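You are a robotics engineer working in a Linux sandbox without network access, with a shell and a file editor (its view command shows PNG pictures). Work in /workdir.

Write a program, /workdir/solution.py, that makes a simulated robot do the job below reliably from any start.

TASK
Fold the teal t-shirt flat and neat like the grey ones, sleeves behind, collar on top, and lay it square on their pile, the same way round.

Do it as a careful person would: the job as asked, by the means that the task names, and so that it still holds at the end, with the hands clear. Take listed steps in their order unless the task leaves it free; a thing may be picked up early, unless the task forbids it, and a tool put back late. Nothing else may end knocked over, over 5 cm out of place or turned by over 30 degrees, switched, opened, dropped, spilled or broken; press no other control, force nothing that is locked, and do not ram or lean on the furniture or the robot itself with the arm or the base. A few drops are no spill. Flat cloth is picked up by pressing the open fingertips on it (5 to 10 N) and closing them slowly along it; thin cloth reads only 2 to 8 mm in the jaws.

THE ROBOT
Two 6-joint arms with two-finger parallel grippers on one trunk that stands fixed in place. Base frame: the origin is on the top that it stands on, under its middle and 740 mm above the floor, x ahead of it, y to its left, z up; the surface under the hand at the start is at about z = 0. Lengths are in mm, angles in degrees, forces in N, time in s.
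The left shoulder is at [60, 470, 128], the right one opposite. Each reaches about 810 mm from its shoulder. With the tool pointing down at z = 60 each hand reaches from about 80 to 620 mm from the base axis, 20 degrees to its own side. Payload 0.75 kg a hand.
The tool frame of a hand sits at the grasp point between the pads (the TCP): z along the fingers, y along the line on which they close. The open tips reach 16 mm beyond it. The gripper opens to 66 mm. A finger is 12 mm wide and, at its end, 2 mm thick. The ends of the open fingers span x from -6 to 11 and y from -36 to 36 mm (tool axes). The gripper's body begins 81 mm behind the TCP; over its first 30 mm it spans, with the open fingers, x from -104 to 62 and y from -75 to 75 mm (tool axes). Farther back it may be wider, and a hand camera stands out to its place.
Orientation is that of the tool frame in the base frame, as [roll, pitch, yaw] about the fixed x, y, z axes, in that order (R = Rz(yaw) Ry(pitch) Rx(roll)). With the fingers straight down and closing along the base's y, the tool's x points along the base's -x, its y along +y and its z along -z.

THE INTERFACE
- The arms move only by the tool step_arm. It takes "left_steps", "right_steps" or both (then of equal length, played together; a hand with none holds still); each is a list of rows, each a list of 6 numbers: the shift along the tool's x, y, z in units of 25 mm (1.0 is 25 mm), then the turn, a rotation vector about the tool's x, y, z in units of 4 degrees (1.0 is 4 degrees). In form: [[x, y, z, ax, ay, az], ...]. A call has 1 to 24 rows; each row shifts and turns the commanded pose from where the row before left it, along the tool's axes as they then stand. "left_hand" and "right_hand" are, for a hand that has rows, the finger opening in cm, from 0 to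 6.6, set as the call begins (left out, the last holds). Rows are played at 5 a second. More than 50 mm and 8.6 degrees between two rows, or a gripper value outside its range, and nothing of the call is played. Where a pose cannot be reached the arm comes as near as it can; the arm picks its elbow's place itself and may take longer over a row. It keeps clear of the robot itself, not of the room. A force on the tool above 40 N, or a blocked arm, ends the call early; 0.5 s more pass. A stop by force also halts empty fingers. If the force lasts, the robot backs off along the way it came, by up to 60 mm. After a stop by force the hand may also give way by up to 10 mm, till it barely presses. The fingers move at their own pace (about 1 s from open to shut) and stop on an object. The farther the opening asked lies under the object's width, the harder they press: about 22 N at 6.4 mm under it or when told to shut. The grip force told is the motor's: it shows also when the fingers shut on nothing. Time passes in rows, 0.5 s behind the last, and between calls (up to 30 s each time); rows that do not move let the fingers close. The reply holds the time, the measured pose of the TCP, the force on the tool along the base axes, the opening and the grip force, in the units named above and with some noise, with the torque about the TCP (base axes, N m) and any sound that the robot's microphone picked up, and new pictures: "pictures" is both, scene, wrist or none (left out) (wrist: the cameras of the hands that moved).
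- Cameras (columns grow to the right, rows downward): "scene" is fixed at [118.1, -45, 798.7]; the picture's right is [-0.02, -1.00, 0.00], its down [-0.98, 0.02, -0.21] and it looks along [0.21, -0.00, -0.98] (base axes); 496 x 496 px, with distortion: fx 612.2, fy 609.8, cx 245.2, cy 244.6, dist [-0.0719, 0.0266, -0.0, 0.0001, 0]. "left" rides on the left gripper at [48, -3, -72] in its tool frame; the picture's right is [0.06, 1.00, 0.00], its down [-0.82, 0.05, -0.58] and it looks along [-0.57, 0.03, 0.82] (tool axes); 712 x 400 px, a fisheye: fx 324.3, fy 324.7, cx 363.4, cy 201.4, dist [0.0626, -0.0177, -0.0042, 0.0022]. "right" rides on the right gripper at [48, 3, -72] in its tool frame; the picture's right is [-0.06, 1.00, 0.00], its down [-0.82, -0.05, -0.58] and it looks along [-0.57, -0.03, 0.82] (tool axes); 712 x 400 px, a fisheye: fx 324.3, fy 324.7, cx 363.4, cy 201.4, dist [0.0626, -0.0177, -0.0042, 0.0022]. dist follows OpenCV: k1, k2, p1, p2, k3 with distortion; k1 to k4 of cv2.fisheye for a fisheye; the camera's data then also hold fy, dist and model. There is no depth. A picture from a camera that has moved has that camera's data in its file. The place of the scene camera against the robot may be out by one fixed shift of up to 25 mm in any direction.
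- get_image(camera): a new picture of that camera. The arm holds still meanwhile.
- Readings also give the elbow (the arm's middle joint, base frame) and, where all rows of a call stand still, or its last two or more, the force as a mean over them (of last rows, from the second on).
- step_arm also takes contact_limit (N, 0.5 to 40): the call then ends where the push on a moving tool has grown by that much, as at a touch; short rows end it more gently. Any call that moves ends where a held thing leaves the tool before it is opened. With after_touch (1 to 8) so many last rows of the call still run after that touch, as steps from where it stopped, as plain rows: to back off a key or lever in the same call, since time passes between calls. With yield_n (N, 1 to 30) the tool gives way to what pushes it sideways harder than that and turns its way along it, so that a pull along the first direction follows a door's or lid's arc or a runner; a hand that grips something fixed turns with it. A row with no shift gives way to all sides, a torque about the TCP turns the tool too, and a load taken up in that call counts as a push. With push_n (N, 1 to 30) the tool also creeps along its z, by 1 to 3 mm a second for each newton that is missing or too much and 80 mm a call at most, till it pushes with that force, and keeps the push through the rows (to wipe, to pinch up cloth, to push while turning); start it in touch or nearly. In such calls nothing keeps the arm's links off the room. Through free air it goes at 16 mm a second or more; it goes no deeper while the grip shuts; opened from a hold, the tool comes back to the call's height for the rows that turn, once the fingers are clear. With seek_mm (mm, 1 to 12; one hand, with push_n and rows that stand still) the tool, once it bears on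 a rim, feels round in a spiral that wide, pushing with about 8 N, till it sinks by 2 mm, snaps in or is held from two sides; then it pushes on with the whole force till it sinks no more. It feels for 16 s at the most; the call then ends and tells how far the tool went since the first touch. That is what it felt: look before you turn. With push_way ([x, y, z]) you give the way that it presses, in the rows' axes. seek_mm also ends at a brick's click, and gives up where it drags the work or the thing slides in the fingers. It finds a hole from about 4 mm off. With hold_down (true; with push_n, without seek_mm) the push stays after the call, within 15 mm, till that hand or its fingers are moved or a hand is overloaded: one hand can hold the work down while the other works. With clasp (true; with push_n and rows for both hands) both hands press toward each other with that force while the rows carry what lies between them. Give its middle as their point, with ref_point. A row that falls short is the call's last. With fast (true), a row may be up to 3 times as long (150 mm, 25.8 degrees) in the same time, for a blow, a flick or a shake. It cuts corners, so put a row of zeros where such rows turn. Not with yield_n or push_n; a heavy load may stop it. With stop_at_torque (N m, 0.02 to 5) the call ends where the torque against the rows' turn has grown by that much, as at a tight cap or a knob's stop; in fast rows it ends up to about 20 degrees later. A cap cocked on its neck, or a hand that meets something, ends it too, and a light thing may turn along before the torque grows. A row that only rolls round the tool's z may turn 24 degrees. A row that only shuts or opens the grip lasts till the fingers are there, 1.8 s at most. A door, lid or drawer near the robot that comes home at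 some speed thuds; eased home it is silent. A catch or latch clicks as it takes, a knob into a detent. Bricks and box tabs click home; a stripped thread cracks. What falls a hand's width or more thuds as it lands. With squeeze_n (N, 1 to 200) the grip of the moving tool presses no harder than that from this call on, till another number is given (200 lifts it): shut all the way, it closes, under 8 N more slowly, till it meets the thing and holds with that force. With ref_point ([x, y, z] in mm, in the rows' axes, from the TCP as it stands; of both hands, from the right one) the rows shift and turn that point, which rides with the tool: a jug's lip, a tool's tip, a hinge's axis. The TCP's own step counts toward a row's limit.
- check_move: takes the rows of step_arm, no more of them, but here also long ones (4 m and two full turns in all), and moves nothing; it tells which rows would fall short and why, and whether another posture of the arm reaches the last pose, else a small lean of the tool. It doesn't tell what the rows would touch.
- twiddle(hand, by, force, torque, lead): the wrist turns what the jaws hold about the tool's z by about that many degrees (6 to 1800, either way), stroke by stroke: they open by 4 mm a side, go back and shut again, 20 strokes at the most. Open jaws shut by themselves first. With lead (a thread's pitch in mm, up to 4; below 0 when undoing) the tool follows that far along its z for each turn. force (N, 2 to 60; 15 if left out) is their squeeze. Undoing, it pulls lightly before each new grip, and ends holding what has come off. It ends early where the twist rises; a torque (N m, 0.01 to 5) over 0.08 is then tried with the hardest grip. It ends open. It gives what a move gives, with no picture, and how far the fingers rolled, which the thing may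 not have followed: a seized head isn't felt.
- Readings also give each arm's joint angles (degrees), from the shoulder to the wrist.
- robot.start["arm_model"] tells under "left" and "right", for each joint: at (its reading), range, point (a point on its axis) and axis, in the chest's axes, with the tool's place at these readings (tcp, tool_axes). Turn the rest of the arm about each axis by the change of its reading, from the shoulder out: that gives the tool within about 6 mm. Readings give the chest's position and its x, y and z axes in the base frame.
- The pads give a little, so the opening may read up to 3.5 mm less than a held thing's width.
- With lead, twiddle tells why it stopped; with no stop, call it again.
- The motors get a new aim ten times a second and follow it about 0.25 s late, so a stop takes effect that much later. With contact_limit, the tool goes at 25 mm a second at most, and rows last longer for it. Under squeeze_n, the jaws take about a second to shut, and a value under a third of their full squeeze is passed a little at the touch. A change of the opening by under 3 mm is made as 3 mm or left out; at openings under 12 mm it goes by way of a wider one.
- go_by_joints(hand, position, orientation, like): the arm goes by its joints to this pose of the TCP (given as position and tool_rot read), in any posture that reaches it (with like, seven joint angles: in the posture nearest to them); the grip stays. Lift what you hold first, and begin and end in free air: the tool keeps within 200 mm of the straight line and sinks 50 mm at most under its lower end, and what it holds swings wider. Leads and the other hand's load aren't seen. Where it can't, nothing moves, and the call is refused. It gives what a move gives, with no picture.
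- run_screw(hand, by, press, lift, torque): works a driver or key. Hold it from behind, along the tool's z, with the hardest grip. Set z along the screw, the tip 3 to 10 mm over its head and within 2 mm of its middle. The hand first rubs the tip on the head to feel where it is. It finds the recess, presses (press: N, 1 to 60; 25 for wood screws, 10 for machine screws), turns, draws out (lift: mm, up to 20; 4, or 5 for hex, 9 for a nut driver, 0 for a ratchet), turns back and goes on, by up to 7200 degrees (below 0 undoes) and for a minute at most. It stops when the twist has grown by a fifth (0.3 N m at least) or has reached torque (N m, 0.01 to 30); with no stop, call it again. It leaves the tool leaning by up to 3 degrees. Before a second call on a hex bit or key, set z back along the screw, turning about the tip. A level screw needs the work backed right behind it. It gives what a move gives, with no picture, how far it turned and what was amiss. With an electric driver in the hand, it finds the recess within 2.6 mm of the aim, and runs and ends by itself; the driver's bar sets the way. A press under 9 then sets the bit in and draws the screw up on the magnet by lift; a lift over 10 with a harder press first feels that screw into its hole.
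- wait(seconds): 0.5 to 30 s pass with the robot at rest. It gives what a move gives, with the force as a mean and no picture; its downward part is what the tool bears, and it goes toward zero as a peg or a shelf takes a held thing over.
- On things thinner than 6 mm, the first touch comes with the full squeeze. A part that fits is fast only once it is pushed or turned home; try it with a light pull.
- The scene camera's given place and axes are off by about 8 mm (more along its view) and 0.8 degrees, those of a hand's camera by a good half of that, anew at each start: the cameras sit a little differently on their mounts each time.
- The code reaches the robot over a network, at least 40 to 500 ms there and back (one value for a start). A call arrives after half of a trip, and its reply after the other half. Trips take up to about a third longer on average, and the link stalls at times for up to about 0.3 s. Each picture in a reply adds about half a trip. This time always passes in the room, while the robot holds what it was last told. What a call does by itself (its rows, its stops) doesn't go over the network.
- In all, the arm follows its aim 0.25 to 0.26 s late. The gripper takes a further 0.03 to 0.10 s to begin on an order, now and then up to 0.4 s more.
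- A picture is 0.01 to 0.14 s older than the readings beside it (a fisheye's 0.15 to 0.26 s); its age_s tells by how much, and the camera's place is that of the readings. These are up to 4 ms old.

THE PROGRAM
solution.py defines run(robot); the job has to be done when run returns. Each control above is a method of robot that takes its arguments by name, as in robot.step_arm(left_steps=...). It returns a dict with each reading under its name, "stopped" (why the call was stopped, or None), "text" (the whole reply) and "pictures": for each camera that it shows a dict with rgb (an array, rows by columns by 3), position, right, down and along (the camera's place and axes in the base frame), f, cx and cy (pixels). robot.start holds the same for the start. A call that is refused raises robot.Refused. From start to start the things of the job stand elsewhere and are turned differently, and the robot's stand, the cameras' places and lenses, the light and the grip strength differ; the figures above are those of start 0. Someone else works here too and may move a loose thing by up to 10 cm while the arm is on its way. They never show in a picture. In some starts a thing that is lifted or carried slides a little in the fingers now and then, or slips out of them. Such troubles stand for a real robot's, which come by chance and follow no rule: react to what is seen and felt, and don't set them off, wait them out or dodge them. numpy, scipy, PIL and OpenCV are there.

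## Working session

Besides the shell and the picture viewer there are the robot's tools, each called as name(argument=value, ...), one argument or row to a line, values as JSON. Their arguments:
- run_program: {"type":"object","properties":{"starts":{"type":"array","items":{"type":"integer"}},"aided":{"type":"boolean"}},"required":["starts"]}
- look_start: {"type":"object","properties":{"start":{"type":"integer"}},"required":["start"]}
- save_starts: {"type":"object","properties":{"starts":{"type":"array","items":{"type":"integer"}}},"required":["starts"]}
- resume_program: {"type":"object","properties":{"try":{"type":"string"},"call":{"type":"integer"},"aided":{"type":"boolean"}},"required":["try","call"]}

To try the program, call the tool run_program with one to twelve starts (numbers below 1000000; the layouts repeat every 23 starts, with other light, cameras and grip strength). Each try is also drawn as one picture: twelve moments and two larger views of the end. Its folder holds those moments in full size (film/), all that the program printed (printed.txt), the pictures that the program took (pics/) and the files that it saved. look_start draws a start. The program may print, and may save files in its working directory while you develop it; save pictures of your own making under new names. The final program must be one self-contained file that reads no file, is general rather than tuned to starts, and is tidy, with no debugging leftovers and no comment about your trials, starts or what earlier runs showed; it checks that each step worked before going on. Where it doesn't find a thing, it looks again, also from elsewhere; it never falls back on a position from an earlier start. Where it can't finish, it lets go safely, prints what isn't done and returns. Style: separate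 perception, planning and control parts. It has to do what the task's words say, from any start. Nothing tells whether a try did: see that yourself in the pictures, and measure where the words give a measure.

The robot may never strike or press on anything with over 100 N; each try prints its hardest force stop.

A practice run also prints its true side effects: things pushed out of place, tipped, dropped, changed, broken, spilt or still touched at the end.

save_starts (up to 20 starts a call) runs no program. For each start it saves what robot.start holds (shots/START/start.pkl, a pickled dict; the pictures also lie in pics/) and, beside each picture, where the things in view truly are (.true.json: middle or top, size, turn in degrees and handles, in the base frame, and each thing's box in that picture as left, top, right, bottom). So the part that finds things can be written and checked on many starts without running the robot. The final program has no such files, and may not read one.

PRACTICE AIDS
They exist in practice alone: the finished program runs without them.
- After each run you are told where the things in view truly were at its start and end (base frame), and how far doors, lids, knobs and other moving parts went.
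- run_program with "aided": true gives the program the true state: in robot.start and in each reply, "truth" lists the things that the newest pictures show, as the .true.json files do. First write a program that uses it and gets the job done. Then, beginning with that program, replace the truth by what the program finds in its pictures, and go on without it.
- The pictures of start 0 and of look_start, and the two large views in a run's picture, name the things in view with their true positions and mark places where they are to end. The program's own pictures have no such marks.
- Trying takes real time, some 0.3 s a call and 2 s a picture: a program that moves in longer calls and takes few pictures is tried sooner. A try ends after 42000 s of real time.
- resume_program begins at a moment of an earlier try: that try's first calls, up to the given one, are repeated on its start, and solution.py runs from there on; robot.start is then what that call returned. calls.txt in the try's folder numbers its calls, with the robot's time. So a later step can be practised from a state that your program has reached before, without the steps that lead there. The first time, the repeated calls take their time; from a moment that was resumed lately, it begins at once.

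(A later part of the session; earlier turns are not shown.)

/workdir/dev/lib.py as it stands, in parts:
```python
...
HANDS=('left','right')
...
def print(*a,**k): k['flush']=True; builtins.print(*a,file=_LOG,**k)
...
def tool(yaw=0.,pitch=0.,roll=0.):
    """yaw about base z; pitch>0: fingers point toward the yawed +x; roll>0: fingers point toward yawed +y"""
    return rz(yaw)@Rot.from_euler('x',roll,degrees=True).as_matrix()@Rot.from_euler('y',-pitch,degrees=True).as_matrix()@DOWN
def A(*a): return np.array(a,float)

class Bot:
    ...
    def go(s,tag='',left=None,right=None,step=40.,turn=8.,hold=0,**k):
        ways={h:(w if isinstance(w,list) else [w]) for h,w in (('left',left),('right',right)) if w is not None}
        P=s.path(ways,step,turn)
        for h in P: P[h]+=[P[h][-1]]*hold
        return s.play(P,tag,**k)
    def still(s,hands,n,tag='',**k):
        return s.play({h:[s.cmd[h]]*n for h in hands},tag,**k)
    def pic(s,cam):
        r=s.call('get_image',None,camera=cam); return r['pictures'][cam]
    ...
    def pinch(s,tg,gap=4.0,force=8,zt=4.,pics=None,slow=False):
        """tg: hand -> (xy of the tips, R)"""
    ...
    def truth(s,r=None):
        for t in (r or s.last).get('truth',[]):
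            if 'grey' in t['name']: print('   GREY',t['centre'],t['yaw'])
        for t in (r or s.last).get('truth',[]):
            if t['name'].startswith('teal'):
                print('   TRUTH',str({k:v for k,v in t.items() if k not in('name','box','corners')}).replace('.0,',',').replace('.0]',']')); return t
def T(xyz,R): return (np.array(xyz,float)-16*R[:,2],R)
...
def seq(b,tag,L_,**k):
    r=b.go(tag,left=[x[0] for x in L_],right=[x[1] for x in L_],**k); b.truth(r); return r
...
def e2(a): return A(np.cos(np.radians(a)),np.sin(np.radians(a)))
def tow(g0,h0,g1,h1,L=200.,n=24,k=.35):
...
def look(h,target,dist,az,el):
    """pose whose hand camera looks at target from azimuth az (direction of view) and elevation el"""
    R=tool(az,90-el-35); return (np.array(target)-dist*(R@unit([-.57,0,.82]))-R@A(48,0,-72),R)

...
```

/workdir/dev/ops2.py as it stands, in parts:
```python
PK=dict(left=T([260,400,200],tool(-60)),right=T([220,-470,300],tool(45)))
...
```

```bash
cd /workdir; cat dev/ops.py | head -60; echo ------; cat dev/ops2.py; echo ------; cat dev/e22.py; cat dev/b.sh; cat dev/dry.py
```

```text
def spin(axis,deg): return Rot.from_rotvec(A(*axis[:2],0)/np.linalg.norm(axis[:2])*np.radians(deg)).as_matrix()
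PARK=dict(left=T([240,400,200],tool(-45)),right=T([200,-450,330],tool(45)))
def g1(b,t,y=-140):
    n,a,l,L,yaw=shirt_frame(t)
    ps=n+a*32+l*110; ph=n+a*(L-20)+l*97
    D=np.linalg.norm(ph-ps)-2; ang0=np.degrees(np.arctan2(*(ph-ps)[::-1]))
    pl=need('left',ph,yaw-10); pr=-10; print('pitch',pl,pr)
    def P(c,ang,z,pl,pr,twl=0,twr=0,lean=0):
        d=e2(ang)*D/2
        return T([*(c+d),z],tool(ang+twl,pl,lean)),T([*(c-d),z],tool(ang+twr,pr,lean))
    b.go('pre',left=T([*(ph-A(60,-30)),130],tool(yaw-10,pl)),right=T([*(ps+A(40,-80)),130],tool(yaw+10,pr)))
    b.pinch({'left':(ph,tool(yaw-10,pl)),'right':(ps,tool(yaw+10,pr))},gap=2.6)
    c=(ps+ph)/2
    seq(b,'lift',[P(c-l*15,ang0,40,pl,pr,-10,10),P(A(330,c[1]-70),ang0+20,200,10,0,-10,0),P(A(290,-80),60,350,0,0,-25,0),P(A(230,y),90,410,-10,10,-30,0)],step=40)
    seq(b,'near',[P(A(85,y),90,400,-10,10,-30,0)],step=25,hold=2,pictures='both')
    seq(b,'lay1',[P(A(85,y),90,370,-10,10,-30,0),P(A(285,y),90,180,-10,0,0,0,20)],step=25)
    seq(b,'lay2',[P(A(450,y),90,32,-25,0,0,0,20),P(A(487,y),89.5,12,-25,0,0,0,20)],step=25,pictures='both')
    b.still(HANDS,2,'open',left_hand=2.6,right_hand=2.6)
    return seq(b,'up',[P(A(490,y),90,60,-25,0,0,0,15),(PARK['left'],PARK['right'])],pictures='scene')
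def fold2(b,t):
    c=np.array(t['own_corners'],float)[:,:2]; hc,tip=c[0],c[3]; neck=A(*t['neck'][:2])
    ang=89.; a=e2(ang); m=e2(ang+90)
    cd=unit(0.875*a-0.48*m); sd=unit(0.48*a+0.875*m); md=unit(0.48*a-0.875*m)
    G={'left':(hc-22*a-5*m,m),'right':(tip+24*cd-1*sd,sd)}
    az={h:np.degrees(np.arctan2(*G[h][1][::-1])) for h in HANDS}
    def R(h,lean,tw=0): return spin(a,lean)@(tool(az[h]+90+tw) if h=='left' else tool(az[h]-90+tw))
    b.pinch({h:(G[h][0],R(h,0)) for h in HANDS},gap=3.4,pics='both')
    fold={'right':neck+122*m,'left':neck+100*m}
    ways={h:[] for h in HANDS}
    for ph in np.linspace(0,np.pi,13)[1:]:
        for h in HANDS:
            g=G[h][0]; r_=(g-fold[h])@m; k=ph/np.pi
            ways[h].append(T([*(g+m*(r_*(np.cos(ph)-1)+14*k)),4+(13 if h=='right' else 10)*k+.8*r_*np.sin(ph)],R(h,30*k,50*k if h=='right' else 0)))
    r=b.go('fold2',**ways,step=20,pictures='both'); b.truth(r)
    b.still(HANDS,2,'open',left_hand=1.6,right_hand=1.6)
    tips={h:b.cmd[h][0]+16*b.cmd[h][1][:,2] for h in HANDS}
    r=b.go('sweep',left=T(tips['left']+A(*(-25*m),0),R('left',10)),right=T(tips['right']+A(*(55*md),0),R('right',10,50)),step=10,pictures='both'); b.truth(r)
    up={h:(b.cmd[h][0]+A(0,0,60),None) for h in HANDS}
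    r=b.go('up',left=[up['left'],PARK['left']],right=[up['right'],PARK['right']],pictures='both'); b.truth(r); return r
def az(v): return np.degrees(np.arctan2(v[1],v[0]))
def flipway(edge,n,fwd,org,m,z1,lean=30,follow=.7,bite=24,over=0,arc=.8,N=12,z0=4):
    """edge pinch (inward normal n, tool forward fwd) carried over the line through org; m points to the flap"""
    g=edge+n*bite; r=(g-org)@m; out=[]; m3=A(*m,0); Z=A(0,0,1); a3=np.cross(m3,Z)
    for ph in np.linspace(0,np.pi,N+1)[1:]:
        k=ph/np.pi; F=Rot.from_rotvec(a3*ph).as_matrix(); e=F@A(*fwd,0)
        R=tool(az(e),follow*np.degrees(np.arcsin(e[2])))
        n1=Rot.from_rotvec(a3*np.pi).as_matrix()@A(*n,0); f1=Rot.from_rotvec(a3*np.pi).as_matrix()@A(*fwd,0)
        side=np.sign(np.cross(f1,n1)[2]); R=R@Rot.from_euler('x',-side*lean*k,degrees=True).as_matrix()
        p=g+m*(r*(np.cos(ph)-1)-over*k)-n*(bite-7)*(1-k)**2
        out.append(T([*p,z0+(z1-z0)*k+arc*r*np.sin(ph)],R))
    return out,n1[:2]
def track(b,hands=HANDS):
    for h in hands: b.cmd[h]=(b.meas(h)[0],b.cmd[h][1])
def tseq(b,tag,L_,**k):
    track(b); return seq(b,tag,L_,**k)
------
PK=dict(left=T([260,400,200],tool(-60)),right=T([220,-470,300],tool(45)))
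def line(c,ang,z,D,pl=0,pr=0,lean=0,kr=1):
    """left at +D/2 along ang; pl>0, pr>0: fingers toward +ang; lean>0: fingers toward ang+90"""
    d=e2(ang)*D/2; c=A(*c)
    return T([*(c+d),z],tool(ang-180,-pl,-lean)),T([*(c-d),z],tool(ang,pr,lean*kr))
def c1(b,t,X=160,Y=-100):
    n,a,l,L,yaw=shirt_frame(t)
    ps=n+a*32+l*104; ph=n+a*(L-22)+l*102
    D=np.linalg.norm(ph-ps); ang=az(ph-ps); c=(ps+ph)/2
    pl=need('left',ph,ang); pr=0
    P=lambda c,an,z,lean=0,p=pl:line(c,an,z,D,p,pr,lean,.4)
    L_,R_=P(c,ang,130)
    b.go('pre',left=[T([400,230,200],tool(-90)),L_],right=[T([250,-100,200],tool(0)),R_])
    b.pinch({'left':(ph,L_[1]),'right':(ps,R_[1])})
    D-=3
    seq(b,'lift',[P(c-l*15,ang,55)],step=30)
    seq(b,'lift',[P((330,c[1]-70),ang+20,220),P((350,Y),60,390,-15,0),P((450,Y),90,405,-35,-10),P((X+375,Y),90,405,-40,-10)],step=45,hold=1)
    seq(b,'lay',[P((X+325,Y),90,335,-40,-10),P((X+185,Y),90,180,-30),P((X+75,Y),90,72,-22,0),P((X+15,Y),90,20,-18,0),P((X,Y),90,12,-18,0)],step=28)
    b.still(HANDS,1,'open',left_hand=2.6,right_hand=2.6)
    return seq(b,'up',[P((X-10,Y),90,60,-10,0),(PK['left'],PK['right'])],step=48,pictures='scene')
def c2(b,n,yaw,L=483):
    a=e2(yaw); l=e2(yaw+90)
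    ps=n+a*32-l*104; ph=n+a*(L-22)-l*102; D=np.linalg.norm(ph-ps); c=(ps+ph)/2
    P=lambda d,z,lean=0:line(c+l*d,yaw,z,D,0,0,lean)
    L_,R_=P(0,0)
    b.pinch({'left':(ph,L_[1]),'right':(ps,R_[1])}); D-=3
    seq(b,'lift',[P(25,45)],step=30)
    seq(b,'lay',[P(100,115,15),P(170,190,25),P(160,160,30),P(90,90,35),P(20,22,35),P(0,12,35)],step=24)
    b.still(HANDS,1,'open',left_hand=2.6,right_hand=2.6)
    return seq(b,'up',[P(-25,55,35),(PK['left'],PK['right'])],step=48,pictures='scene')
def cross(n,yaw,u,z,lean=0,D=168,pf=0,kr=1):
    """left hand near, right hand far; lean>0: fingers toward the hem"""
    c=n+e2(yaw)*u; m=e2(yaw+90)*D/2
    return T([*(c+m),z],tool(yaw-90,pf+12,lean)),T([*(c-m),z],tool(yaw-90,pf,lean*kr))
def tuck(b,n,yaw,u=372,d=105,h=128):
    pf=need('right',n+e2(yaw)*u-e2(yaw+90)*84,yaw-90,9)
    P=lambda u,z,lean=0:cross(n,yaw,u,z,lean,pf=pf)
    L_,R_=P(u,80); xy=lambda p:(p[0]+16*p[1][:,2])[:2]
    b.go('pre',left=L_,right=R_,step=48)
    b.pinch({'left':(xy(L_),L_[1]),'right':(xy(R_),R_[1])},zt=9)
    seq(b,'lift',[P(u-20,45)],step=30)
    seq(b,'lift',[P(u-d,h,-20)],step=25,pictures='both')
    seq(b,'lay',[P(u-d+15,h-28,-25),P(u-15,25,-20),P(u+3,14,-15)],step=20)
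    b.still(HANDS,1,'open',left_hand=2.6,right_hand=2.6)
    return seq(b,'up',[P(u+20,70,-10),(PK['left'],PK['right'])],step=48,pictures='scene')
def half(b,n,yaw,way,u=238):
    P=lambda u,z,lean=0:cross(n,yaw,u,z,lean,kr=0)
    L_,R_=P(u,80); xy=lambda p:(p[0]+16*p[1][:,2])[:2]
    b.go('pre',left=L_,right=R_,step=48)
    b.pinch({'left':(xy(L_),L_[1]),'right':(xy(R_),R_[1])},zt=9)
    seq(b,'lift',[P(u+np.sign(way[0][0])*10,45)],step=30)
    seq(b,'lift',[P(u+a,z,ln) for a,z,ln in way[:2]],step=28,pictures='both')
    seq(b,'lay',[P(u+a,z,ln) for a,z,ln in way[2:]],step=24)
    b.still(['right'],1,'open',right_hand=2.6)
    p,R=b.cmd['right']
    r=b.go('up',right=[(p+A(0,-10,60),R),look('right',[380,280,30],480,75,32)],step=48,pictures='both'); b.truth(r)
def carry(b,yaw,pile,z,k=.3):
    g=b.tip('left')[:2]; g1=A(*pile[:2])+A(112,84)
    P=tow(g,yaw+37,g1,37,k=k); print(P.round())
    way=[T([p[0],p[1],min(z,30+18*i)],tool(p[2]-127,0,-15)) for i,p in enumerate(P)]
    for i in range(20,25): way[i]=T([*P[i][:2],np.interp(i,[19,24],[z,68])],way[i][1])
    for i in range(0,24,8):
        b.truth(b.go('tow',left=way[i+1:i+9],step=30,pictures='scene')); b.truth(b.call('get_image',None,camera='right'))
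    b.still(['left'],1,'open',left_hand=2.6)
    b.truth(b.go('up',left=[T([*(g1+A(10,0)),120],tool(-90)),T([pile[0]-100,pile[1],330],tool(0,-18))],left_hand=2.6,pictures='wrist')); b.pic('right')
    b.truth(b.go('up',left=T([pile[0]-20,pile[1]-100,330],tool(90,-18)),left_hand=6.6,pictures='wrist'))
------
def run(robot):
    b=Bot(robot); V=int(abs(robot.start['left_position'][0]*10))%4; print('VARIANT',V); builtins.print('variant',V)
    pile=([t['centre'] for t in robot.start['truth'] if 'grey' in t['name'] and t['centre'][2]>20]+[[430,408,31]])[0]
    t=b.truth(c1(b,b.truth(robot.start))) or {'neck':[265,-343,0],'own_corners':[[447,140,0]]}
    n=A(*t['neck'][:2]); h=A(*t['own_corners'][0][:2]); yaw=az(h-n)+np.degrees(np.arctan2(182,483))
    t=b.truth(c2(b,n,yaw)) or t
    n=A(*t['neck'][:2]); yaw=az(np.mean(t['own_corners'][:2],0)[:2]-n) if len(t['own_corners'])>1 else 90
    if V<3:
        u=(372,372,360)[V]; tuck(b,n,yaw,u,d=(105,120,95)[V],h=(128,145,135)[V]); e=2*(u-238)+10
        half(b,n,yaw,[(50,110,0),(e-110,135,-15),(e-55,115,-15),(e-10,50,-15),(e,22,-15)])
    else:
        half(b,n,yaw,[(-40,150,0),(-20,220,-10),(110,205,-15),(210,120,-15),(265,45,-15),(275,22,-15)])
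    carry(b,yaw,pile,(80,110,140,110)[V])
#!/bin/bash
cd /workdir; cat dev/lib.py dev/ops.py dev/ops2.py dev/$1.py > solution.py; shift; python3 dev/dry.py "$@" 2>&1 | tail -40
"""kinematic dry run: python3 dry.py [run call]"""
import sys, json, pickle, glob, numpy as np
ns={}; exec(open('/workdir/solution.py').read(),ns)
Rot=ns['Rot']
import os; os.chdir('/workdir/tmp')
BODY=np.array([[62,75,-81],[62,-75,-81],[-40,75,-81],[-40,-75,-81],[-104,25,-81],[-104,-25,-81],[-130,25,-120],[-130,-25,-120]])
def pole(h,p,R):
    B=p+np.vstack([BODY,[[0,35,16],[0,-35,16],[0,75,-111],[0,-75,-111]]])@R.T; d=(np.hypot(B[:,0],B[:,1])-np.where(B[:,2]<70,55,25)).min()
    w=(p-200*R[:,2])[:2]; S=ns['SH'][h][:2]; t=np.linspace(0,1,30)[:,None]
    return min(d,np.linalg.norm(np.vstack([S+(w-S)*t,w+((p-90*R[:,2])[:2]-w)*t]),axis=1).min()-65)
class Fake:
    def __init__(s,start=13):
        s.start=pickle.load(open(f'/workdir/shots/{start}/start.pkl','rb'))
        s.start['truth']=json.load(open(f'/workdir/shots/{start}/pics/000_left.true.json'))['things']
        s.p={h:(np.array(s.start[h+'_position']),ns['tool'](0)) for h in('left','right')}; s.t=0
        if len(sys.argv)>1:
            d=pickle.load(open(glob.glob(f'/workdir/runs/{sys.argv[1]}_*/cmds.pkl')[0],'rb'))
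            ks=list(d); k=ks[int(sys.argv[2])-1] if int(sys.argv[2])>0 else ks[-1]
            s.p=dict(d[k]); s.start.update(s.reply()); s.start.update(clock=k[0],left_position=list(k[1]),right_position=list(k[2]))
    def reply(s):
        r=dict(s.start); r['clock']=round(s.t,1); r['text']='clock'; r.pop('truth',None)
        for h,(p,R) in s.p.items(): r[h+'_position']=list(p.round(1)); r[h+'_tool_rot']=list(Rot.from_matrix(R).as_euler('xyz',degrees=True))
        return r
    def step_arm(s,**k):
        n=0;o=''
        for h in s.p:
            p,R=s.p[h]; Q=[]; cl=999; po=999
            for row in k.get(h+'_steps',[]):
                row=np.array(row); assert np.linalg.norm(row[:3])<=2.001 and np.linalg.norm(row[3:])<=2.15,row
                p=p+R@row[:3]*25; R=R@Rot.from_rotvec(row[3:]*4,degrees=True).as_matrix(); Q.append(ns['joints'](h,p,R)); cl=min(cl,(p+BODY@R.T)[:,2].min()); po=min(po,pole(h,p,R))
            s.p[h]=(p,R); n=max(n,len(Q))
            if Q: o+=f" {h[0]} j5 {np.abs(Q)[:,3].max():.0f} j6 {np.max(Q,0)[4]:.0f} j7 {np.min(Q,0)[5]:.0f}..{np.max(Q,0)[5]:.0f} el {np.max(Q,0)[2]:.0f} tilt {np.degrees(np.arccos(min(1,-R[2,2]))):.0f} clear {cl:.0f} pole {po:.0f}"
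        s.t+=n*.2+.6; print(f'DRY n={n}',o); return s.reply()
    def get_image(s,**k): return s.reply()
    def wait(s,**k): return s.reply()
ns['Bot'].show=lambda s,t:print(t,end=' ^\n') if 0 else None
ns['run'](Fake())
```

```bash
cd /workdir; ls runs | tail -12; cut -c1-150 runs/031_start0/calls.txt | tail -26; grep -n "TRUTH" runs/031_start0/log.txt | tail -14 | cut -c1-420; cat dev/shear.py dev/grid.py
```

```text
030_start4
030_start5
030_start7
030_start9
031_start0
031_start13
031_start2
031_start23
031_start3
031_start4
031_start7
031_start9
27 64.6 s step_arm
28 66.2 s step_arm
29 68.9 s step_arm
30 70.1 s step_arm
31 73.8 s step_arm
32 77.1 s step_arm
33 78.2 s step_arm
34 79.4 s step_arm
35 80.5 s step_arm
36 82.1 s step_arm
37 88.8 s step_arm
38 89.8 s step_arm
39 92.2 s step_arm
40 94.8 s step_arm
41 95.9 s step_arm
42 99.1 s step_arm
43 101.7 s step_arm
44 101.9 s get_image
45 104.3 s step_arm
46 104.5 s get_image
47 106.8 s step_arm
48 107.0 s get_image
49 108.3 s step_arm
50 111.8 s step_arm
51 112.0 s get_image
52 115.1 s step_arm
123:   TRUTH {'centre': [251, -131, 9], 'top_z': 37, 'own_corners': [[311, -56, 2], [192, -60, 4], [300, -230, 1], [203, -246, 5]], 'lies_open': 0.42, 'neck': [253, -333, 2]}
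132:   TRUTH {'centre': [252, -130, 9], 'top_z': 33, 'own_corners': [[311, -57, 2], [192, -60, 3], [300, -229, 1], [203, -246, 5]], 'lies_open': 0.44, 'neck': [253, -333, 2]}
154:   TRUTH {'centre': [246, -121, 14], 'top_z': 56, 'own_corners': [[312, -61, 2], [189, -64, 4], [290, -209, 1], [191, -218, 5]], 'lies_open': 0.4, 'neck': [237, -307, 2]}
160:   TRUTH {'centre': [242, 19, 52], 'top_z': 154, 'own_corners': [[316, -49, 11], [189, -57, 5], [260, 10, 6], [196, -6, 23]], 'lies_open': 0.21, 'neck': [233, -90, 2]}
166:   TRUTH {'centre': [244, 74, 14], 'top_z': 50, 'own_corners': [[325, -16, 14], [188, -50, 5], [260, 35, 9], [201, 36, 19]], 'lies_open': 0.27, 'neck': [238, -46, 5]}
175:   TRUTH {'centre': [243, 74, 14], 'top_z': 49, 'own_corners': [[324, -18, 14], [187, -50, 5], [260, 34, 9], [201, 36, 19]], 'lies_open': 0.28, 'neck': [237, -46, 3]}
206:   TRUTH {'centre': [252, 189, 22], 'top_z': 105, 'own_corners': [[239, 67, 15], [122, 141, 8], [232, 151, 8], [196, 199, 18]], 'lies_open': 0.28, 'neck': [157, 120, 6]}
209:   TRUTH {'centre': [252, 189, 22], 'top_z': 105, 'own_corners': [[239, 67, 15], [122, 141, 8], [232, 151, 8], [196, 199, 18]], 'lies_open': 0.28, 'neck': [157, 120, 6]}
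215:   TRUTH {'centre': [313, 319, 32], 'top_z': 103, 'own_corners': [[238, 218, 16], [182, 341, 10], [285, 295, 11], [276, 355, 23]], 'lies_open': 0.28, 'neck': [201, 314, 7]}
218:   TRUTH {'centre': [313, 319, 32], 'top_z': 103, 'own_corners': [[238, 218, 16], [182, 341, 10], [285, 295, 11], [276, 355, 23]], 'lies_open': 0.28, 'neck': [201, 314, 7]}
224:   TRUTH {'centre': [417, 416, 52], 'top_z': 86, 'own_corners': [[285, 366, 41], [302, 488, 47], [376, 405, 48], [395, 465, 58]], 'lies_open': 0.3, 'neck': [313, 465, 48]}
227:   TRUTH {'centre': [417, 416, 52], 'top_z': 86, 'own_corners': [[285, 367, 42], [303, 488, 48], [376, 405, 48], [395, 466, 58]], 'lies_open': 0.3, 'neck': [313, 465, 48]}
236:   TRUTH {'centre': [417, 416, 51], 'top_z': 75, 'own_corners': [[285, 367, 42], [302, 488, 47], [376, 405, 48], [395, 466, 58]], 'lies_open': 0.3, 'neck': [313, 465, 48]}
242:   TRUTH {'centre': [417, 416, 51], 'top_z': 75, 'own_corners': [[285, 367, 42], [302, 488, 47], [376, 405, 48], [395, 466, 58]], 'lies_open': 0.3, 'neck': [313, 465, 48]}
import sys,glob,re,numpy as np
for d in sorted(glob.glob(f'/workdir/runs/{sys.argv[1]}_start*'),key=lambda s:int(s.split('start')[1])):
    tag='';o=[];last=None
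    for l in open(d+'/log.txt'):
        m=re.match(r'\[(\d+)\] (\S+)',l)
        if m: tag=m.group(1)+m.group(2)
        if 'TRUTH' in l and l!=last:
            last=l; t=eval(l.split('TRUTH')[1]); c=np.array(t['own_corners'],float); n=np.array(t['neck'],float); ce=np.array(t['centre'],float)
            a=(ce-n)[:2]; a/=np.linalg.norm(a); v=np.array([-a[1],a[0]])
            f=lambda p:'%4.0f,%4.0f,%2.0f'%((p-n)[:2]@a,(p-n)[:2]@v,p[2]-n[2])
            o.append(f"{tag:7s} n={n[:2].astype(int)} hd={np.degrees(np.arctan2(a[1],a[0])):4.0f} top={t['top_z']} hemR {f(c[0])} hemL {f(c[1])}")
    print(d.split('_')[-1]); print('\n'.join('   '+x for x in o[-int(sys.argv[2]):]))
"""grid.py RUN cam idx,idx.. x0 x1 y0 y1 z res : ortho views, one column a start, idx = n-th picture of that camera (negative from the end)"""
import sys,glob,numpy as np,cv2
sys.path.insert(0,'/workdir/dev'); from ortho import ortho
run,cam,idx=sys.argv[1:4]; a=[float(v) for v in sys.argv[4:10]]; ims=[]
D=sorted(glob.glob(f'/workdir/runs/{run}_start*'),key=lambda s:int(s.split('start')[1]))
if len(sys.argv)>10: D=[d for d in D if d.split('start')[1] in sys.argv[10].split(',')]
for i in idx.split(','):
    for d in D:
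        F=sorted(glob.glob(f'{d}/pics/*_{cam}.png'))
        try: o=ortho(F[int(i)],*a)
        except IndexError: o=0*ortho(F[0],*a)
        cv2.putText(o,d.split('start')[1],(o.shape[1]-50,o.shape[0]-5),0,.55,(0,255,255),2); ims.append(o)
c=max(1,min(1600//ims[0].shape[1],len(D)))
if c<len(D): c=int(np.ceil(len(D)/np.ceil(len(D)/c)))
while len(ims)%c: ims.append(0*ims[0])
cv2.imwrite('/workdir/tmp/o.png',np.vstack([np.hstack(ims[i:i+c]) for i in range(0,len(ims),c)]))
```

```bash
cd /workdir; ls runs/031_start0/pics | tr '\n' ' '; sed -n '/^\[3[3-9]\]/,/^\[44\]/p' runs/031_start0/log.txt | grep -v TRUTH | cut -c1-200 | head -60
```

```text
000_left.json 000_left.png 000_right.json 000_right.png 000_scene.json 000_scene.png 015_scene.json 015_scene.png 026_scene.json 026_scene.png 036_left.json 036_left.png 036_right.json 036_right.png 036_scene.json 036_scene.png 039_scene.json 039_scene.png 049_left.json 049_left.png 049_right.json 049_right.png 049_scene.json 049_scene.png 052_right.json 052_right.png 052_scene.json 052_scene.png 053_scene.json 053_scene.png 054_right.json 054_right.png 055_scene.json 055_scene.png 056_right.json 056_right.png 057_scene.json 057_scene.png 058_right.json 058_right.png 060_left.json 060_left.png 061_right.json 061_right.png 062_left.json 062_left.png [33] over t=78.2 rt=883 stop=None
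    l tip=[ 161. -106.   60.] e=[-0.  6.  1.] r=[ 1.  -0.1 -0.1] w=581 F=[ 0.  7. -1.] gap=40.1 gf=0.1
    r tip=[ 332. -114.   68.] e=[ 3. -4.  8.] r=[-0.4  0.2  0.2] w=476 F=[1. 0. 1.] gap=40.1 gf=0.0
[34] low t=79.4 rt=883 stop=None
    l tip=[ 159. -108.   23.] e=[-2.  4.  2.] r=[ 1.   0.  -0.3] w=590 F=[-1.  9. -0.] gap=40.1 gf=0.1
    r tip=[ 330. -112.   31.] e=[ 1. -2. 10.] r=[-0.4  0.2  0.1] w=465 F=[-0.  0.  1.] gap=40.1 gf=0.0
[35] settle t=80.5 rt=889 stop=None
    l tip=[ 160. -111.   16.] e=[-1.  0.  2.] r=[ 1.   0.1 -0.3] w=593 F=[-0.  3.  1.] gap=40.1 gf=0.0
    r tip=[ 329. -110.   14.] e=[-0. -0.  0.] r=[-0.3  0.2  0.1] w=462 F=[0. 1. 2.] gap=40.1 gf=0.1
[36] press t=82.1 rt=917 stop=None
    l tip=[ 162. -114.    3.] e=[  1.  -2. -11.] r=[ 0.5  0.1 -0.4] w=592 F=[-1.  2.  2.] gap=40.1 gf=0.0
    r tip=[ 330. -109.    3.] e=[  1.   1. -11.] r=[ 0.  -0.1  0.1] w=460 F=[-2. -2. 10.] gap=39.9 gf=0.1
[37] close t=88.8 rt=1046 stop=None
    l tip=[ 164. -114.    2.] e=[  3.  -2. -12.] r=[ 0.3  0.1 -0.6] w=590 F=[-1.  8.  4.] gap=4.6 gf=5.6
    r tip=[ 329. -107.    3.] e=[  0.   3. -12.] r=[ 0.4 -0.4  0.2] w=459 F=[ 1.  3. 11.] gap=3.8 gf=21.6
[38] lift t=89.8 rt=1062 stop=None
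    l tip=[ 160. -101.   38.] e=[-1.  0. -7.] r=[ 1.8  0.1 -0.3] w=590 F=[ 0. -8. -1.] gap=4.2 gf=5.2
    r tip=[ 324. -108.   36.] e=[-4. -7. -9.] r=[-1.9  1.2  0.1] w=473 F=[ 1.  0. -2.] gap=3.6 gf=21.7
[39] lift t=92.2 rt=1085 stop=None
    l tip=[156.  55. 140.] e=[-3. -1.  5.] r=[ 1.9 -0.  -0.5] w=430 F=[ 0. -4.  0.] gap=4.2 gf=4.7
    r tip=[325.  53. 132.] e=[-2. -4. -3.] r=[-1.5  0.6 -0. ] w=566 F=[1. 2. 1.] gap=3.6 gf=22.1
   GREY [422.0, 403.0, 10.0] 89.0
   GREY [430.0, 408.0, 31.0] 91.0
[40] lay t=94.8 rt=1112 stop=None
    l tip=[157. 164.  36.] e=[-1. -2. 14.] r=[ 0.3  0.1 -0.6] w=281 F=[ 0. -1.  2.] gap=4.2 gf=5.2
    r tip=[326. 159.  20.] e=[ 0. -8. -2.] r=[-1.4  0.4 -0. ] w=587 F=[-2. -7.  2.] gap=3.6 gf=21.8
   GREY [422.0, 403.0, 10.0] 89.0
   GREY [430.0, 408.0, 31.0] 91.0
[41] open t=95.9 rt=1122 stop=None
    l tip=[157. 164.  35.] e=[-1. -2. 13.] r=[ 0.3  0.1 -0.6] w=281 F=[ 0. -0.  1.] gap=4.2 gf=4.8
    r tip=[325. 162.  21.] e=[-1. -6. -1.] r=[-0.9  0.3 -0.1] w=587 F=[0. 2. 2.] gap=26.2 gf=0.1
[42] up t=99.1 rt=1146 stop=None
    l tip=[157. 164.  35.] e=[-1. -2. 13.] r=[ 0.3  0.1 -0.6] w=281 F=[-0. -1.  2.] gap=4.2 gf=5.4
    r tip=[295. -36. 219.] e=[-0.  1. -4.] r=[-1.4  0.7  0.2] w=510 F=[3. 2. 0.] gap=26.5 gf=0.1
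   GREY [422.0, 403.0, 10.0] 89.0
   GREY [430.0, 408.0, 31.0] 91.0
[[157. 164. 128.]
 [167. 184. 122.]
 [178. 203. 117.]
 [191. 221. 111.]
 [204. 238. 106.]
 [218. 255. 101.]
 [233. 272.  96.]
 [247. 289.  92.]
 [261. 306.  88.]
 [275. 323.  84.]
 [290. 340.  81.]
 [304. 356.  77.]
 [319. 373.  75.]
 [334. 389.  72.]
 [349. 405.  69.]
 [365. 420.  67.]
 [381. 435.  64.]
 [399. 449.  61.]
 [417. 462.  59.]
 [436. 473.  56.]
 [456. 482.  53.]
 [476. 490.  50.]
 [498. 494.  46.]
 [520. 495.  42.]
```

```bash
cd /workdir; cat >> dev/lib.py <<'EOF'

def variant(default):
    import fcntl,os
    if _LOG is sys.stdout: return os.environ.get('V',default)
    with open('/workdir/tmp/queue.txt','r+') as f:
        fcntl.flock(f,fcntl.LOCK_EX); L=f.read().split(); f.seek(0); f.truncate(); f.write('\n'.join(L[1:]))
    v=L[0] if L else default; print('VARIANT',v); builtins.print('variant',v); return v
EOF
cat > dev/e23.py <<'EOF'
def fold_pair(c,hd,z,lean=0,D=168):
    """hands at the closed corners; hd: heading collar->fold"""
    c=A(*c); m=e2(hd+90)*D/2
    return T([*(c+m),z],tool(hd-90,12*(hd>60),lean)),T([*(c-m),z],tool(hd-90,0,lean*.3))
def endlook(b,pile):
    b.truth(b.go('up',left=[(b.cmd['left'][0]+A(10,0,70),None),T([pile[0]-20,pile[1]-100,330],tool(0,-18)),T([pile[0]-20,pile[1]-100,330],tool(90,-18))],pictures='both')); b.pic('right')
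def run(robot):
    b=Bot(robot); V=variant('A'); pile=A(430,408)
    if V=='A':
        seq(b,'lift',[fold_pair((243,150),90,90,-10),fold_pair((243,90),90,200),fold_pair((243,40),90,300)],step=28,pictures='both')
        seq(b,'turn',[fold_pair((240,60),45,300),fold_pair((215,90),0,290)],step=28,pictures='both')
        seq(b,'lay',[fold_pair((235,90),0,230,-15),fold_pair((330,90),0,135,-15)],step=24,pictures='both')
        seq(b,'lay',[fold_pair((440,90),0,35,-15),fold_pair((455,90),0,20,-15)],step=24)
        b.still(HANDS,1,'open',left_hand=2.6,right_hand=2.6)
        seq(b,'up',[fold_pair((470,90),0,80,-15),(PK['left'],PK['right'])],step=48,pictures='both')
        return
    if V[0] in 'BC':
        b.still(HANDS,1,'open',left_hand=2.6,right_hand=2.6)
        p,R=b.cmd['right']; q,Q=b.cmd['left']
        b.go('up',right=[(p+A(0,-10,60),R),look('right',[380,280,30],520,75,32)],left=[(q+A(0,10,60),Q),T([243,152,90],tool(0))],step=48)
        b.pinch({'left':(A(243,150),tool(0))},zt=12,gap=5.5)
        b.truth(b.go('lift',left=T([243,152,60],tool(0,0,-10)),step=28,pictures='scene')); b.pic('right')
    if V=='B':
        b.truth(b.go('lift',left=[T([243,110,200],tool(0)),T([250,90,310],tool(0))],step=28,pictures='scene')); b.pic('right')
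        b.truth(b.go('carry',left=[T([300,300,330],tool(-60)),T([305,408,320],tool(-90))],step=35)); b.pic('right')
        b.truth(b.go('lay',left=[T([325,408,270],tool(-90,0,-15)),T([420,408,175],tool(-90,0,-15))],step=24)); b.pic('right')
        b.truth(b.go('lay',left=[T([520,408,80],tool(-90,0,-15)),T([537,408,62],tool(-90,0,-15))],step=24)); b.pic('right')
    if V=='C':
        P=tow(A(243,152),90,A(537,408),0,k=.4); print(P.round())
        way=[T([p[0],p[1],min(95,60+10*i)],tool(p[2]-90,0,-15)) for i,p in enumerate(P)]
        for i in range(20,25): way[i]=T([*P[i][:2],np.interp(i,[19,24],[95,62])],way[i][1])
        for i in range(0,24,8):
            b.truth(b.go('tow',left=way[i+1:i+9],step=30)); b.pic('right')
    b.still(['left'],1,'open',left_hand=2.6); endlook(b,pile)
EOF
for v in A B C; do echo $v; V=$v dev/b.sh e23 031_start0 40 2>&1 | grep -v TRUTH | tail -12; done; grep -n "runs/" dev/dry.py
```

```text
A
Traceback (most recent call last):
  File "/workdir/dev/dry.py", line 37, in <module>
    ns['run'](Fake())
              ~~~~^^
  File "/workdir/dev/dry.py", line 17, in __init__
    d=pickle.load(open(glob.glob(f'/workdir/runs/{sys.argv[1]}_*/cmds.pkl')[0],'rb'))
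                       ~~~~~~~~~~~~~~~~~~~~~~~~~~~~~~~~~~~~~~~~~~~~~~~~~~~~^^^
IndexError: list index out of range
B
Traceback (most recent call last):
  File "/workdir/dev/dry.py", line 37, in <module>
    ns['run'](Fake())
              ~~~~^^
  File "/workdir/dev/dry.py", line 17, in __init__
    d=pickle.load(open(glob.glob(f'/workdir/runs/{sys.argv[1]}_*/cmds.pkl')[0],'rb'))
                       ~~~~~~~~~~~~~~~~~~~~~~~~~~~~~~~~~~~~~~~~~~~~~~~~~~~~^^^
IndexError: list index out of range
C
Traceback (most recent call last):
  File "/workdir/dev/dry.py", line 37, in <module>
    ns['run'](Fake())
              ~~~~^^
  File "/workdir/dev/dry.py", line 17, in __init__
    d=pickle.load(open(glob.glob(f'/workdir/runs/{sys.argv[1]}_*/cmds.pkl')[0],'rb'))
                       ~~~~~~~~~~~~~~~~~~~~~~~~~~~~~~~~~~~~~~~~~~~~~~~~~~~~^^^
IndexError: list index out of range
17:            d=pickle.load(open(glob.glob(f'/workdir/runs/{sys.argv[1]}_*/cmds.pkl')[0],'rb'))
```

```bash
cd /workdir; sed -i "s#runs/{sys.argv\[1\]}_\*/cmds.pkl#runs/{sys.argv[1]}*/cmds.pkl#" dev/dry.py; for v in A B C; do echo $v; V=$v dev/b.sh e23 031_start0 40 2>&1 | grep -v TRUTH | grep -E "DRY|Err|WARN|UNRE" | tail -14; done; echo "A B C" > tmp/queue.txt
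```

```text
A
DRY n=14  l j5 16 j6 104 j7 79..92 el 135 tilt 14 clear 97 pole 53 r j5 2 j6 68 j7 62..68 el 55 tilt 37 clear 73 pole 172
DRY n=14  l j5 11 j6 108 j7 -28..73 el 78 tilt 0 clear 376 pole 49 r j5 5 j6 88 j7 69..162 el 55 tilt 20 clear 323 pole 106
DRY n=9  l j5 12 j6 103 j7 -49..-30 el 85 tilt 15 clear 209 pole 180 r j5 5 j6 91 j7 148..161 el 55 tilt 8 clear 216 pole 116
DRY n=8  l j5 10 j6 90 j7 -58..-50 el 82 tilt 15 clear 94 pole 302 r j5 4 j6 84 j7 138..147 el 52 tilt 11 clear 96 pole 239
DRY n=1  l j5 8 j6 88 j7 -58..-58 el 61 tilt 15 clear 94 pole 361 r j5 4 j6 77 j7 138..138 el 38 tilt 11 clear 96 pole 289
DRY n=23  l j5 8 j6 100 j7 -58..-41 el 119 tilt 0 clear 124 pole 360 r j5 4 j6 111 j7 -45..137 el 105 tilt 0 clear 117 pole 292
B
DRY n=12  l j5 15 j6 68 j7 60..91 el 136 tilt 0 clear 112 pole 117 r j5 7 j6 72 j7 -19..66 el 82 tilt 23 clear 87 pole 169
DRY n=1  l j5 0 j6 63 j7 60..60 el 109 tilt 0 clear 159 pole 171
DRY n=3  l j5 0 j6 60 j7 60..60 el 112 tilt 0 clear 121 pole 171
DRY n=1  l j5 0 j6 54 j7 60..60 el 113 tilt 0 clear 114 pole 171
DRY n=5  l j5 0 j6 54 j7 60..60 el 113 tilt 0 clear 114 pole 171
DRY n=6  l j5 0 j6 55 j7 60..60 el 113 tilt 0 clear 114 pole 171
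DRY n=2  l j5 7 j6 54 j7 53..57 el 116 tilt 10 clear 135 pole 175
DRY n=11  l j5 5 j6 112 j7 56..63 el 111 tilt 7 clear 180 pole 159
DRY n=12  l j5 2 j6 115 j7 -76..53 el 83 tilt 0 clear 410 pole 165
DRY n=9  l j5 3 j6 116 j7 -81..-77 el 84 tilt 15 clear 261 pole 383
DRY n=8  l j5 2 j6 101 j7 -83..-82 el 79 tilt 15 clear 148 pole 409
DRY n=1  l j5 2 j6 98 j7 -83..-83 el 57 tilt 15 clear 148 pole 409
DRY n=24  l j5 20 j6 118 j7 -83..99 el 53 tilt 18 clear 183 pole 396
DRY n=2  l j5 19 j6 112 j7 105..112 el 59 tilt 18 clear 402 pole 404
C
DRY n=1  l j5 18 j6 31 j7 94..94 el 138 tilt 19 clear 82 pole 112 r j5 0 j6 55 j7 67..67 el 38 tilt 30 clear 60 pole 171
DRY n=12  l j5 15 j6 68 j7 60..91 el 136 tilt 0 clear 112 pole 117 r j5 7 j6 72 j7 -19..66 el 82 tilt 23 clear 87 pole 169
DRY n=1  l j5 0 j6 63 j7 60..60 el 109 tilt 0 clear 159 pole 171
DRY n=3  l j5 0 j6 60 j7 60..60 el 112 tilt 0 clear 121 pole 171
DRY n=1  l j5 0 j6 54 j7 60..60 el 113 tilt 0 clear 114 pole 171
DRY n=5  l j5 0 j6 54 j7 60..60 el 113 tilt 0 clear 114 pole 171
DRY n=6  l j5 0 j6 55 j7 60..60 el 113 tilt 0 clear 114 pole 171
DRY n=2  l j5 7 j6 54 j7 53..57 el 116 tilt 10 clear 135 pole 175
DRY n=11  l j5 15 j6 70 j7 13..52 el 145 tilt 15 clear 155 pole 185
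DRY n=8  l j5 16 j6 80 j7 -53..0 el 145 tilt 15 clear 181 pole 365
DRY n=13  l j5 9 j6 98 j7 -83..-57 el 106 tilt 15 clear 148 pole 409
DRY n=1  l j5 2 j6 98 j7 -83..-83 el 57 tilt 15 clear 148 pole 409
DRY n=24  l j5 20 j6 118 j7 -83..99 el 53 tilt 18 clear 183 pole 396
DRY n=2  l j5 19 j6 112 j7 105..112 el 59 tilt 18 clear 402 pole 404
```

resume_program(
  try="031_start0",
  call=40,
  aided=true,
)

```text
start 0: the program ran to its end; ended at 114 s after 6 calls; force stops 0; side effects: none; picture: runs/032_start0/film.png
truly, at the start (base frame, mm): teal t-shirt middle [317.0, -9.0, 2.0], its own corners (two of the hem, then the upper outer ends) [[592.0, -167.0, 2.0], [559.0, 196.0, 3.0], [166.0, 253.0, 3.0], [216.0, -294.0, 3.0]], the middle of its top edge [94.0, -29.0, 2.0], 100% lying open; folded grey t-shirt middle [430.0, 408.0, 31.0], turned 91.0 degrees; folded grey t-shirt middle [422.0, 403.0, 10.0], turned 89.0 degrees
truly, at the end (base frame, mm): teal t-shirt middle [356.0, 87.0, 13.0], its own corners (two of the hem, then the upper outer ends) [[227.0, 18.0, 13.0], [227.0, 189.0, 11.0], [295.0, 116.0, 8.0], [302.0, 86.0, 5.0]], the middle of its top edge [247.0, 78.0, 8.0], 31% lying open; folded grey t-shirt middle [430.0, 408.0, 31.0], turned 91.0 degrees; folded grey t-shirt middle [422.0, 403.0, 10.0], turned 89.0 degrees
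variant A
```

resume_program(
  try="031_start0",
  call=40,
  aided=true,
)

```text
start 0: the program ran to its end; ended at 128 s after 21 calls; force stops 0; side effects: none; picture: runs/033_start0/film.png
truly, at the start (base frame, mm): teal t-shirt middle [317.0, -9.0, 2.0], its own corners (two of the hem, then the upper outer ends) [[592.0, -167.0, 2.0], [559.0, 196.0, 3.0], [166.0, 253.0, 3.0], [216.0, -294.0, 3.0]], the middle of its top edge [94.0, -29.0, 2.0], 100% lying open; folded grey t-shirt middle [430.0, 408.0, 31.0], turned 91.0 degrees; folded grey t-shirt middle [422.0, 403.0, 10.0], turned 89.0 degrees
truly, at the end (base frame, mm): teal t-shirt middle [464.0, 408.0, 62.0], its own corners (two of the hem, then the upper outer ends) [[354.0, 370.0, 52.0], [331.0, 444.0, 56.0], [427.0, 385.0, 62.0], [436.0, 447.0, 65.0]], the middle of its top edge [360.0, 425.0, 62.0], 23% lying open; folded grey t-shirt middle [430.0, 408.0, 31.0], turned 91.0 degrees; folded grey t-shirt middle [422.0, 403.0, 10.0], turned 89.0 degrees
variant B
```

resume_program(
  try="031_start0",
  call=40,
  aided=true,
)

```text
start 0: the program ran to its end; ended at 125 s after 19 calls; force stops 0; side effects: none; picture: runs/034_start0/film.png
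truly, at the start (base frame, mm): teal t-shirt middle [317.0, -9.0, 2.0], its own corners (two of the hem, then the upper outer ends) [[592.0, -167.0, 2.0], [559.0, 196.0, 3.0], [166.0, 253.0, 3.0], [216.0, -294.0, 3.0]], the middle of its top edge [94.0, -29.0, 2.0], 100% lying open; folded grey t-shirt middle [430.0, 408.0, 31.0], turned 91.0 degrees; folded grey t-shirt middle [422.0, 403.0, 10.0], turned 89.0 degrees
truly, at the end (base frame, mm): teal t-shirt middle [475.0, 452.0, 55.0], its own corners (two of the hem, then the upper outer ends) [[346.0, 439.0, 55.0], [387.0, 531.0, 19.0], [435.0, 449.0, 60.0], [463.0, 493.0, 61.0]], the middle of its top edge [378.0, 493.0, 60.0], 21% lying open; folded grey t-shirt middle [431.0, 408.0, 31.0], turned 91.0 degrees; folded grey t-shirt middle [422.0, 403.0, 10.0], turned 89.0 degrees
variant C
```

```bash
cd /workdir; ls runs/032_start0/pics runs/033_start0/pics runs/034_start0/pics | grep png | tr '\n' ' '; cat dev/mont.py; ls runs/032_start0/film
```

```text
056_left.png 056_right.png 056_scene.png 057_left.png 057_right.png 057_scene.png 058_left.png 058_right.png 058_scene.png 061_left.png 061_right.png 061_scene.png 065_scene.png 066_right.png 067_scene.png 068_right.png 070_right.png 073_right.png 075_right.png 079_left.png 079_scene.png 080_right.png 065_scene.png 066_right.png 068_right.png 070_right.png 073_right.png 077_left.png 077_scene.png 078_right.png import sys, numpy as np, cv2
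# usage: mont.py out cols scale files...   (hand pictures are turned upright with a trailing ^)
out,cols,sc=sys.argv[1],int(sys.argv[2]),float(sys.argv[3]); ims=[]
for f in sys.argv[4:]:
    rot=f.endswith('^'); f=f.rstrip('^'); im=cv2.imread(f)
    if rot: im=im[::-1,::-1]
    im=cv2.resize(im,None,fx=sc,fy=sc,interpolation=cv2.INTER_AREA if sc<1 else cv2.INTER_CUBIC)
    cv2.putText(im,f.split('/')[-1][:-4],(4,14),0,.5,(0,0,255),1); ims.append(im)
rows=[]
for i in range(0,len(ims),cols):
    r=ims[i:i+cols]; H=max(a.shape[0] for a in r)
    rows.append(np.hstack([np.pad(a,((0,H-a.shape[0]),(0,0),(0,0))) for a in r]))
W=max(r.shape[1] for r in rows)
cv2.imwrite(out,np.vstack([np.pad(r,((0,0),(0,W-r.shape[1]),(0,0))) for r in rows]))
00_0s.png
01_10s.png
02_20s.png
03_31s.png
04_44s.png
05_56s.png
06_63s.png
07_77s.png
08_95s.png
09_102s.png
10_104s.png
11_114s.png
```

View /workdir/runs/032_start0/film.png

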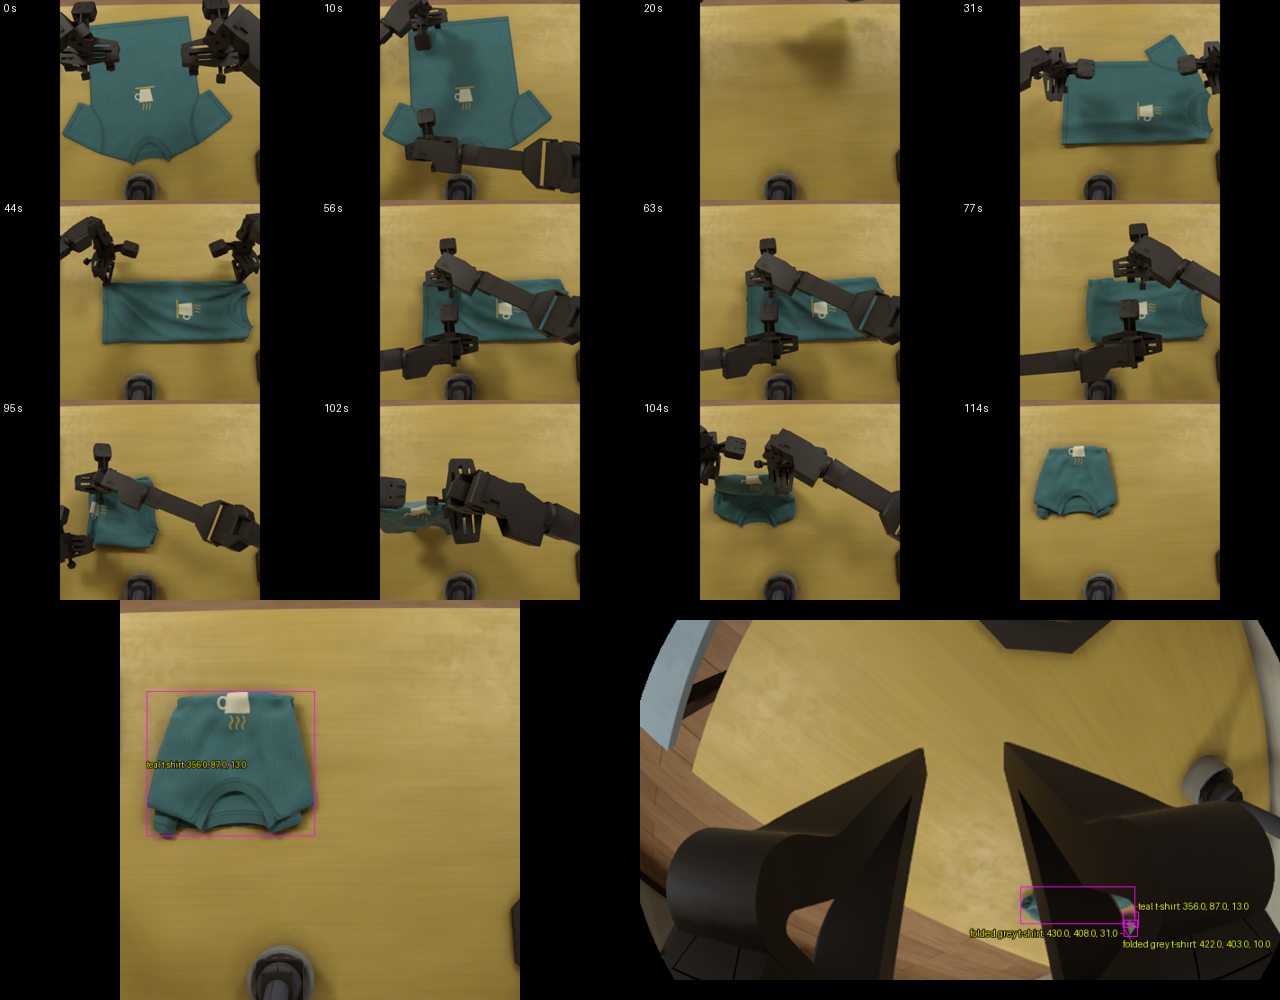

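```bash
cd /workdir; python3 dev/mont.py tmp/o.png 3 0.72 runs/033_start0/pics/{066,068,070,073,075}_right.png^ runs/033_start0/pics/079_left.png runs/034_start0/pics/{068,070,073,078}_right.png^ runs/034_start0/pics/077_left.png
```

```text
(no output)
```

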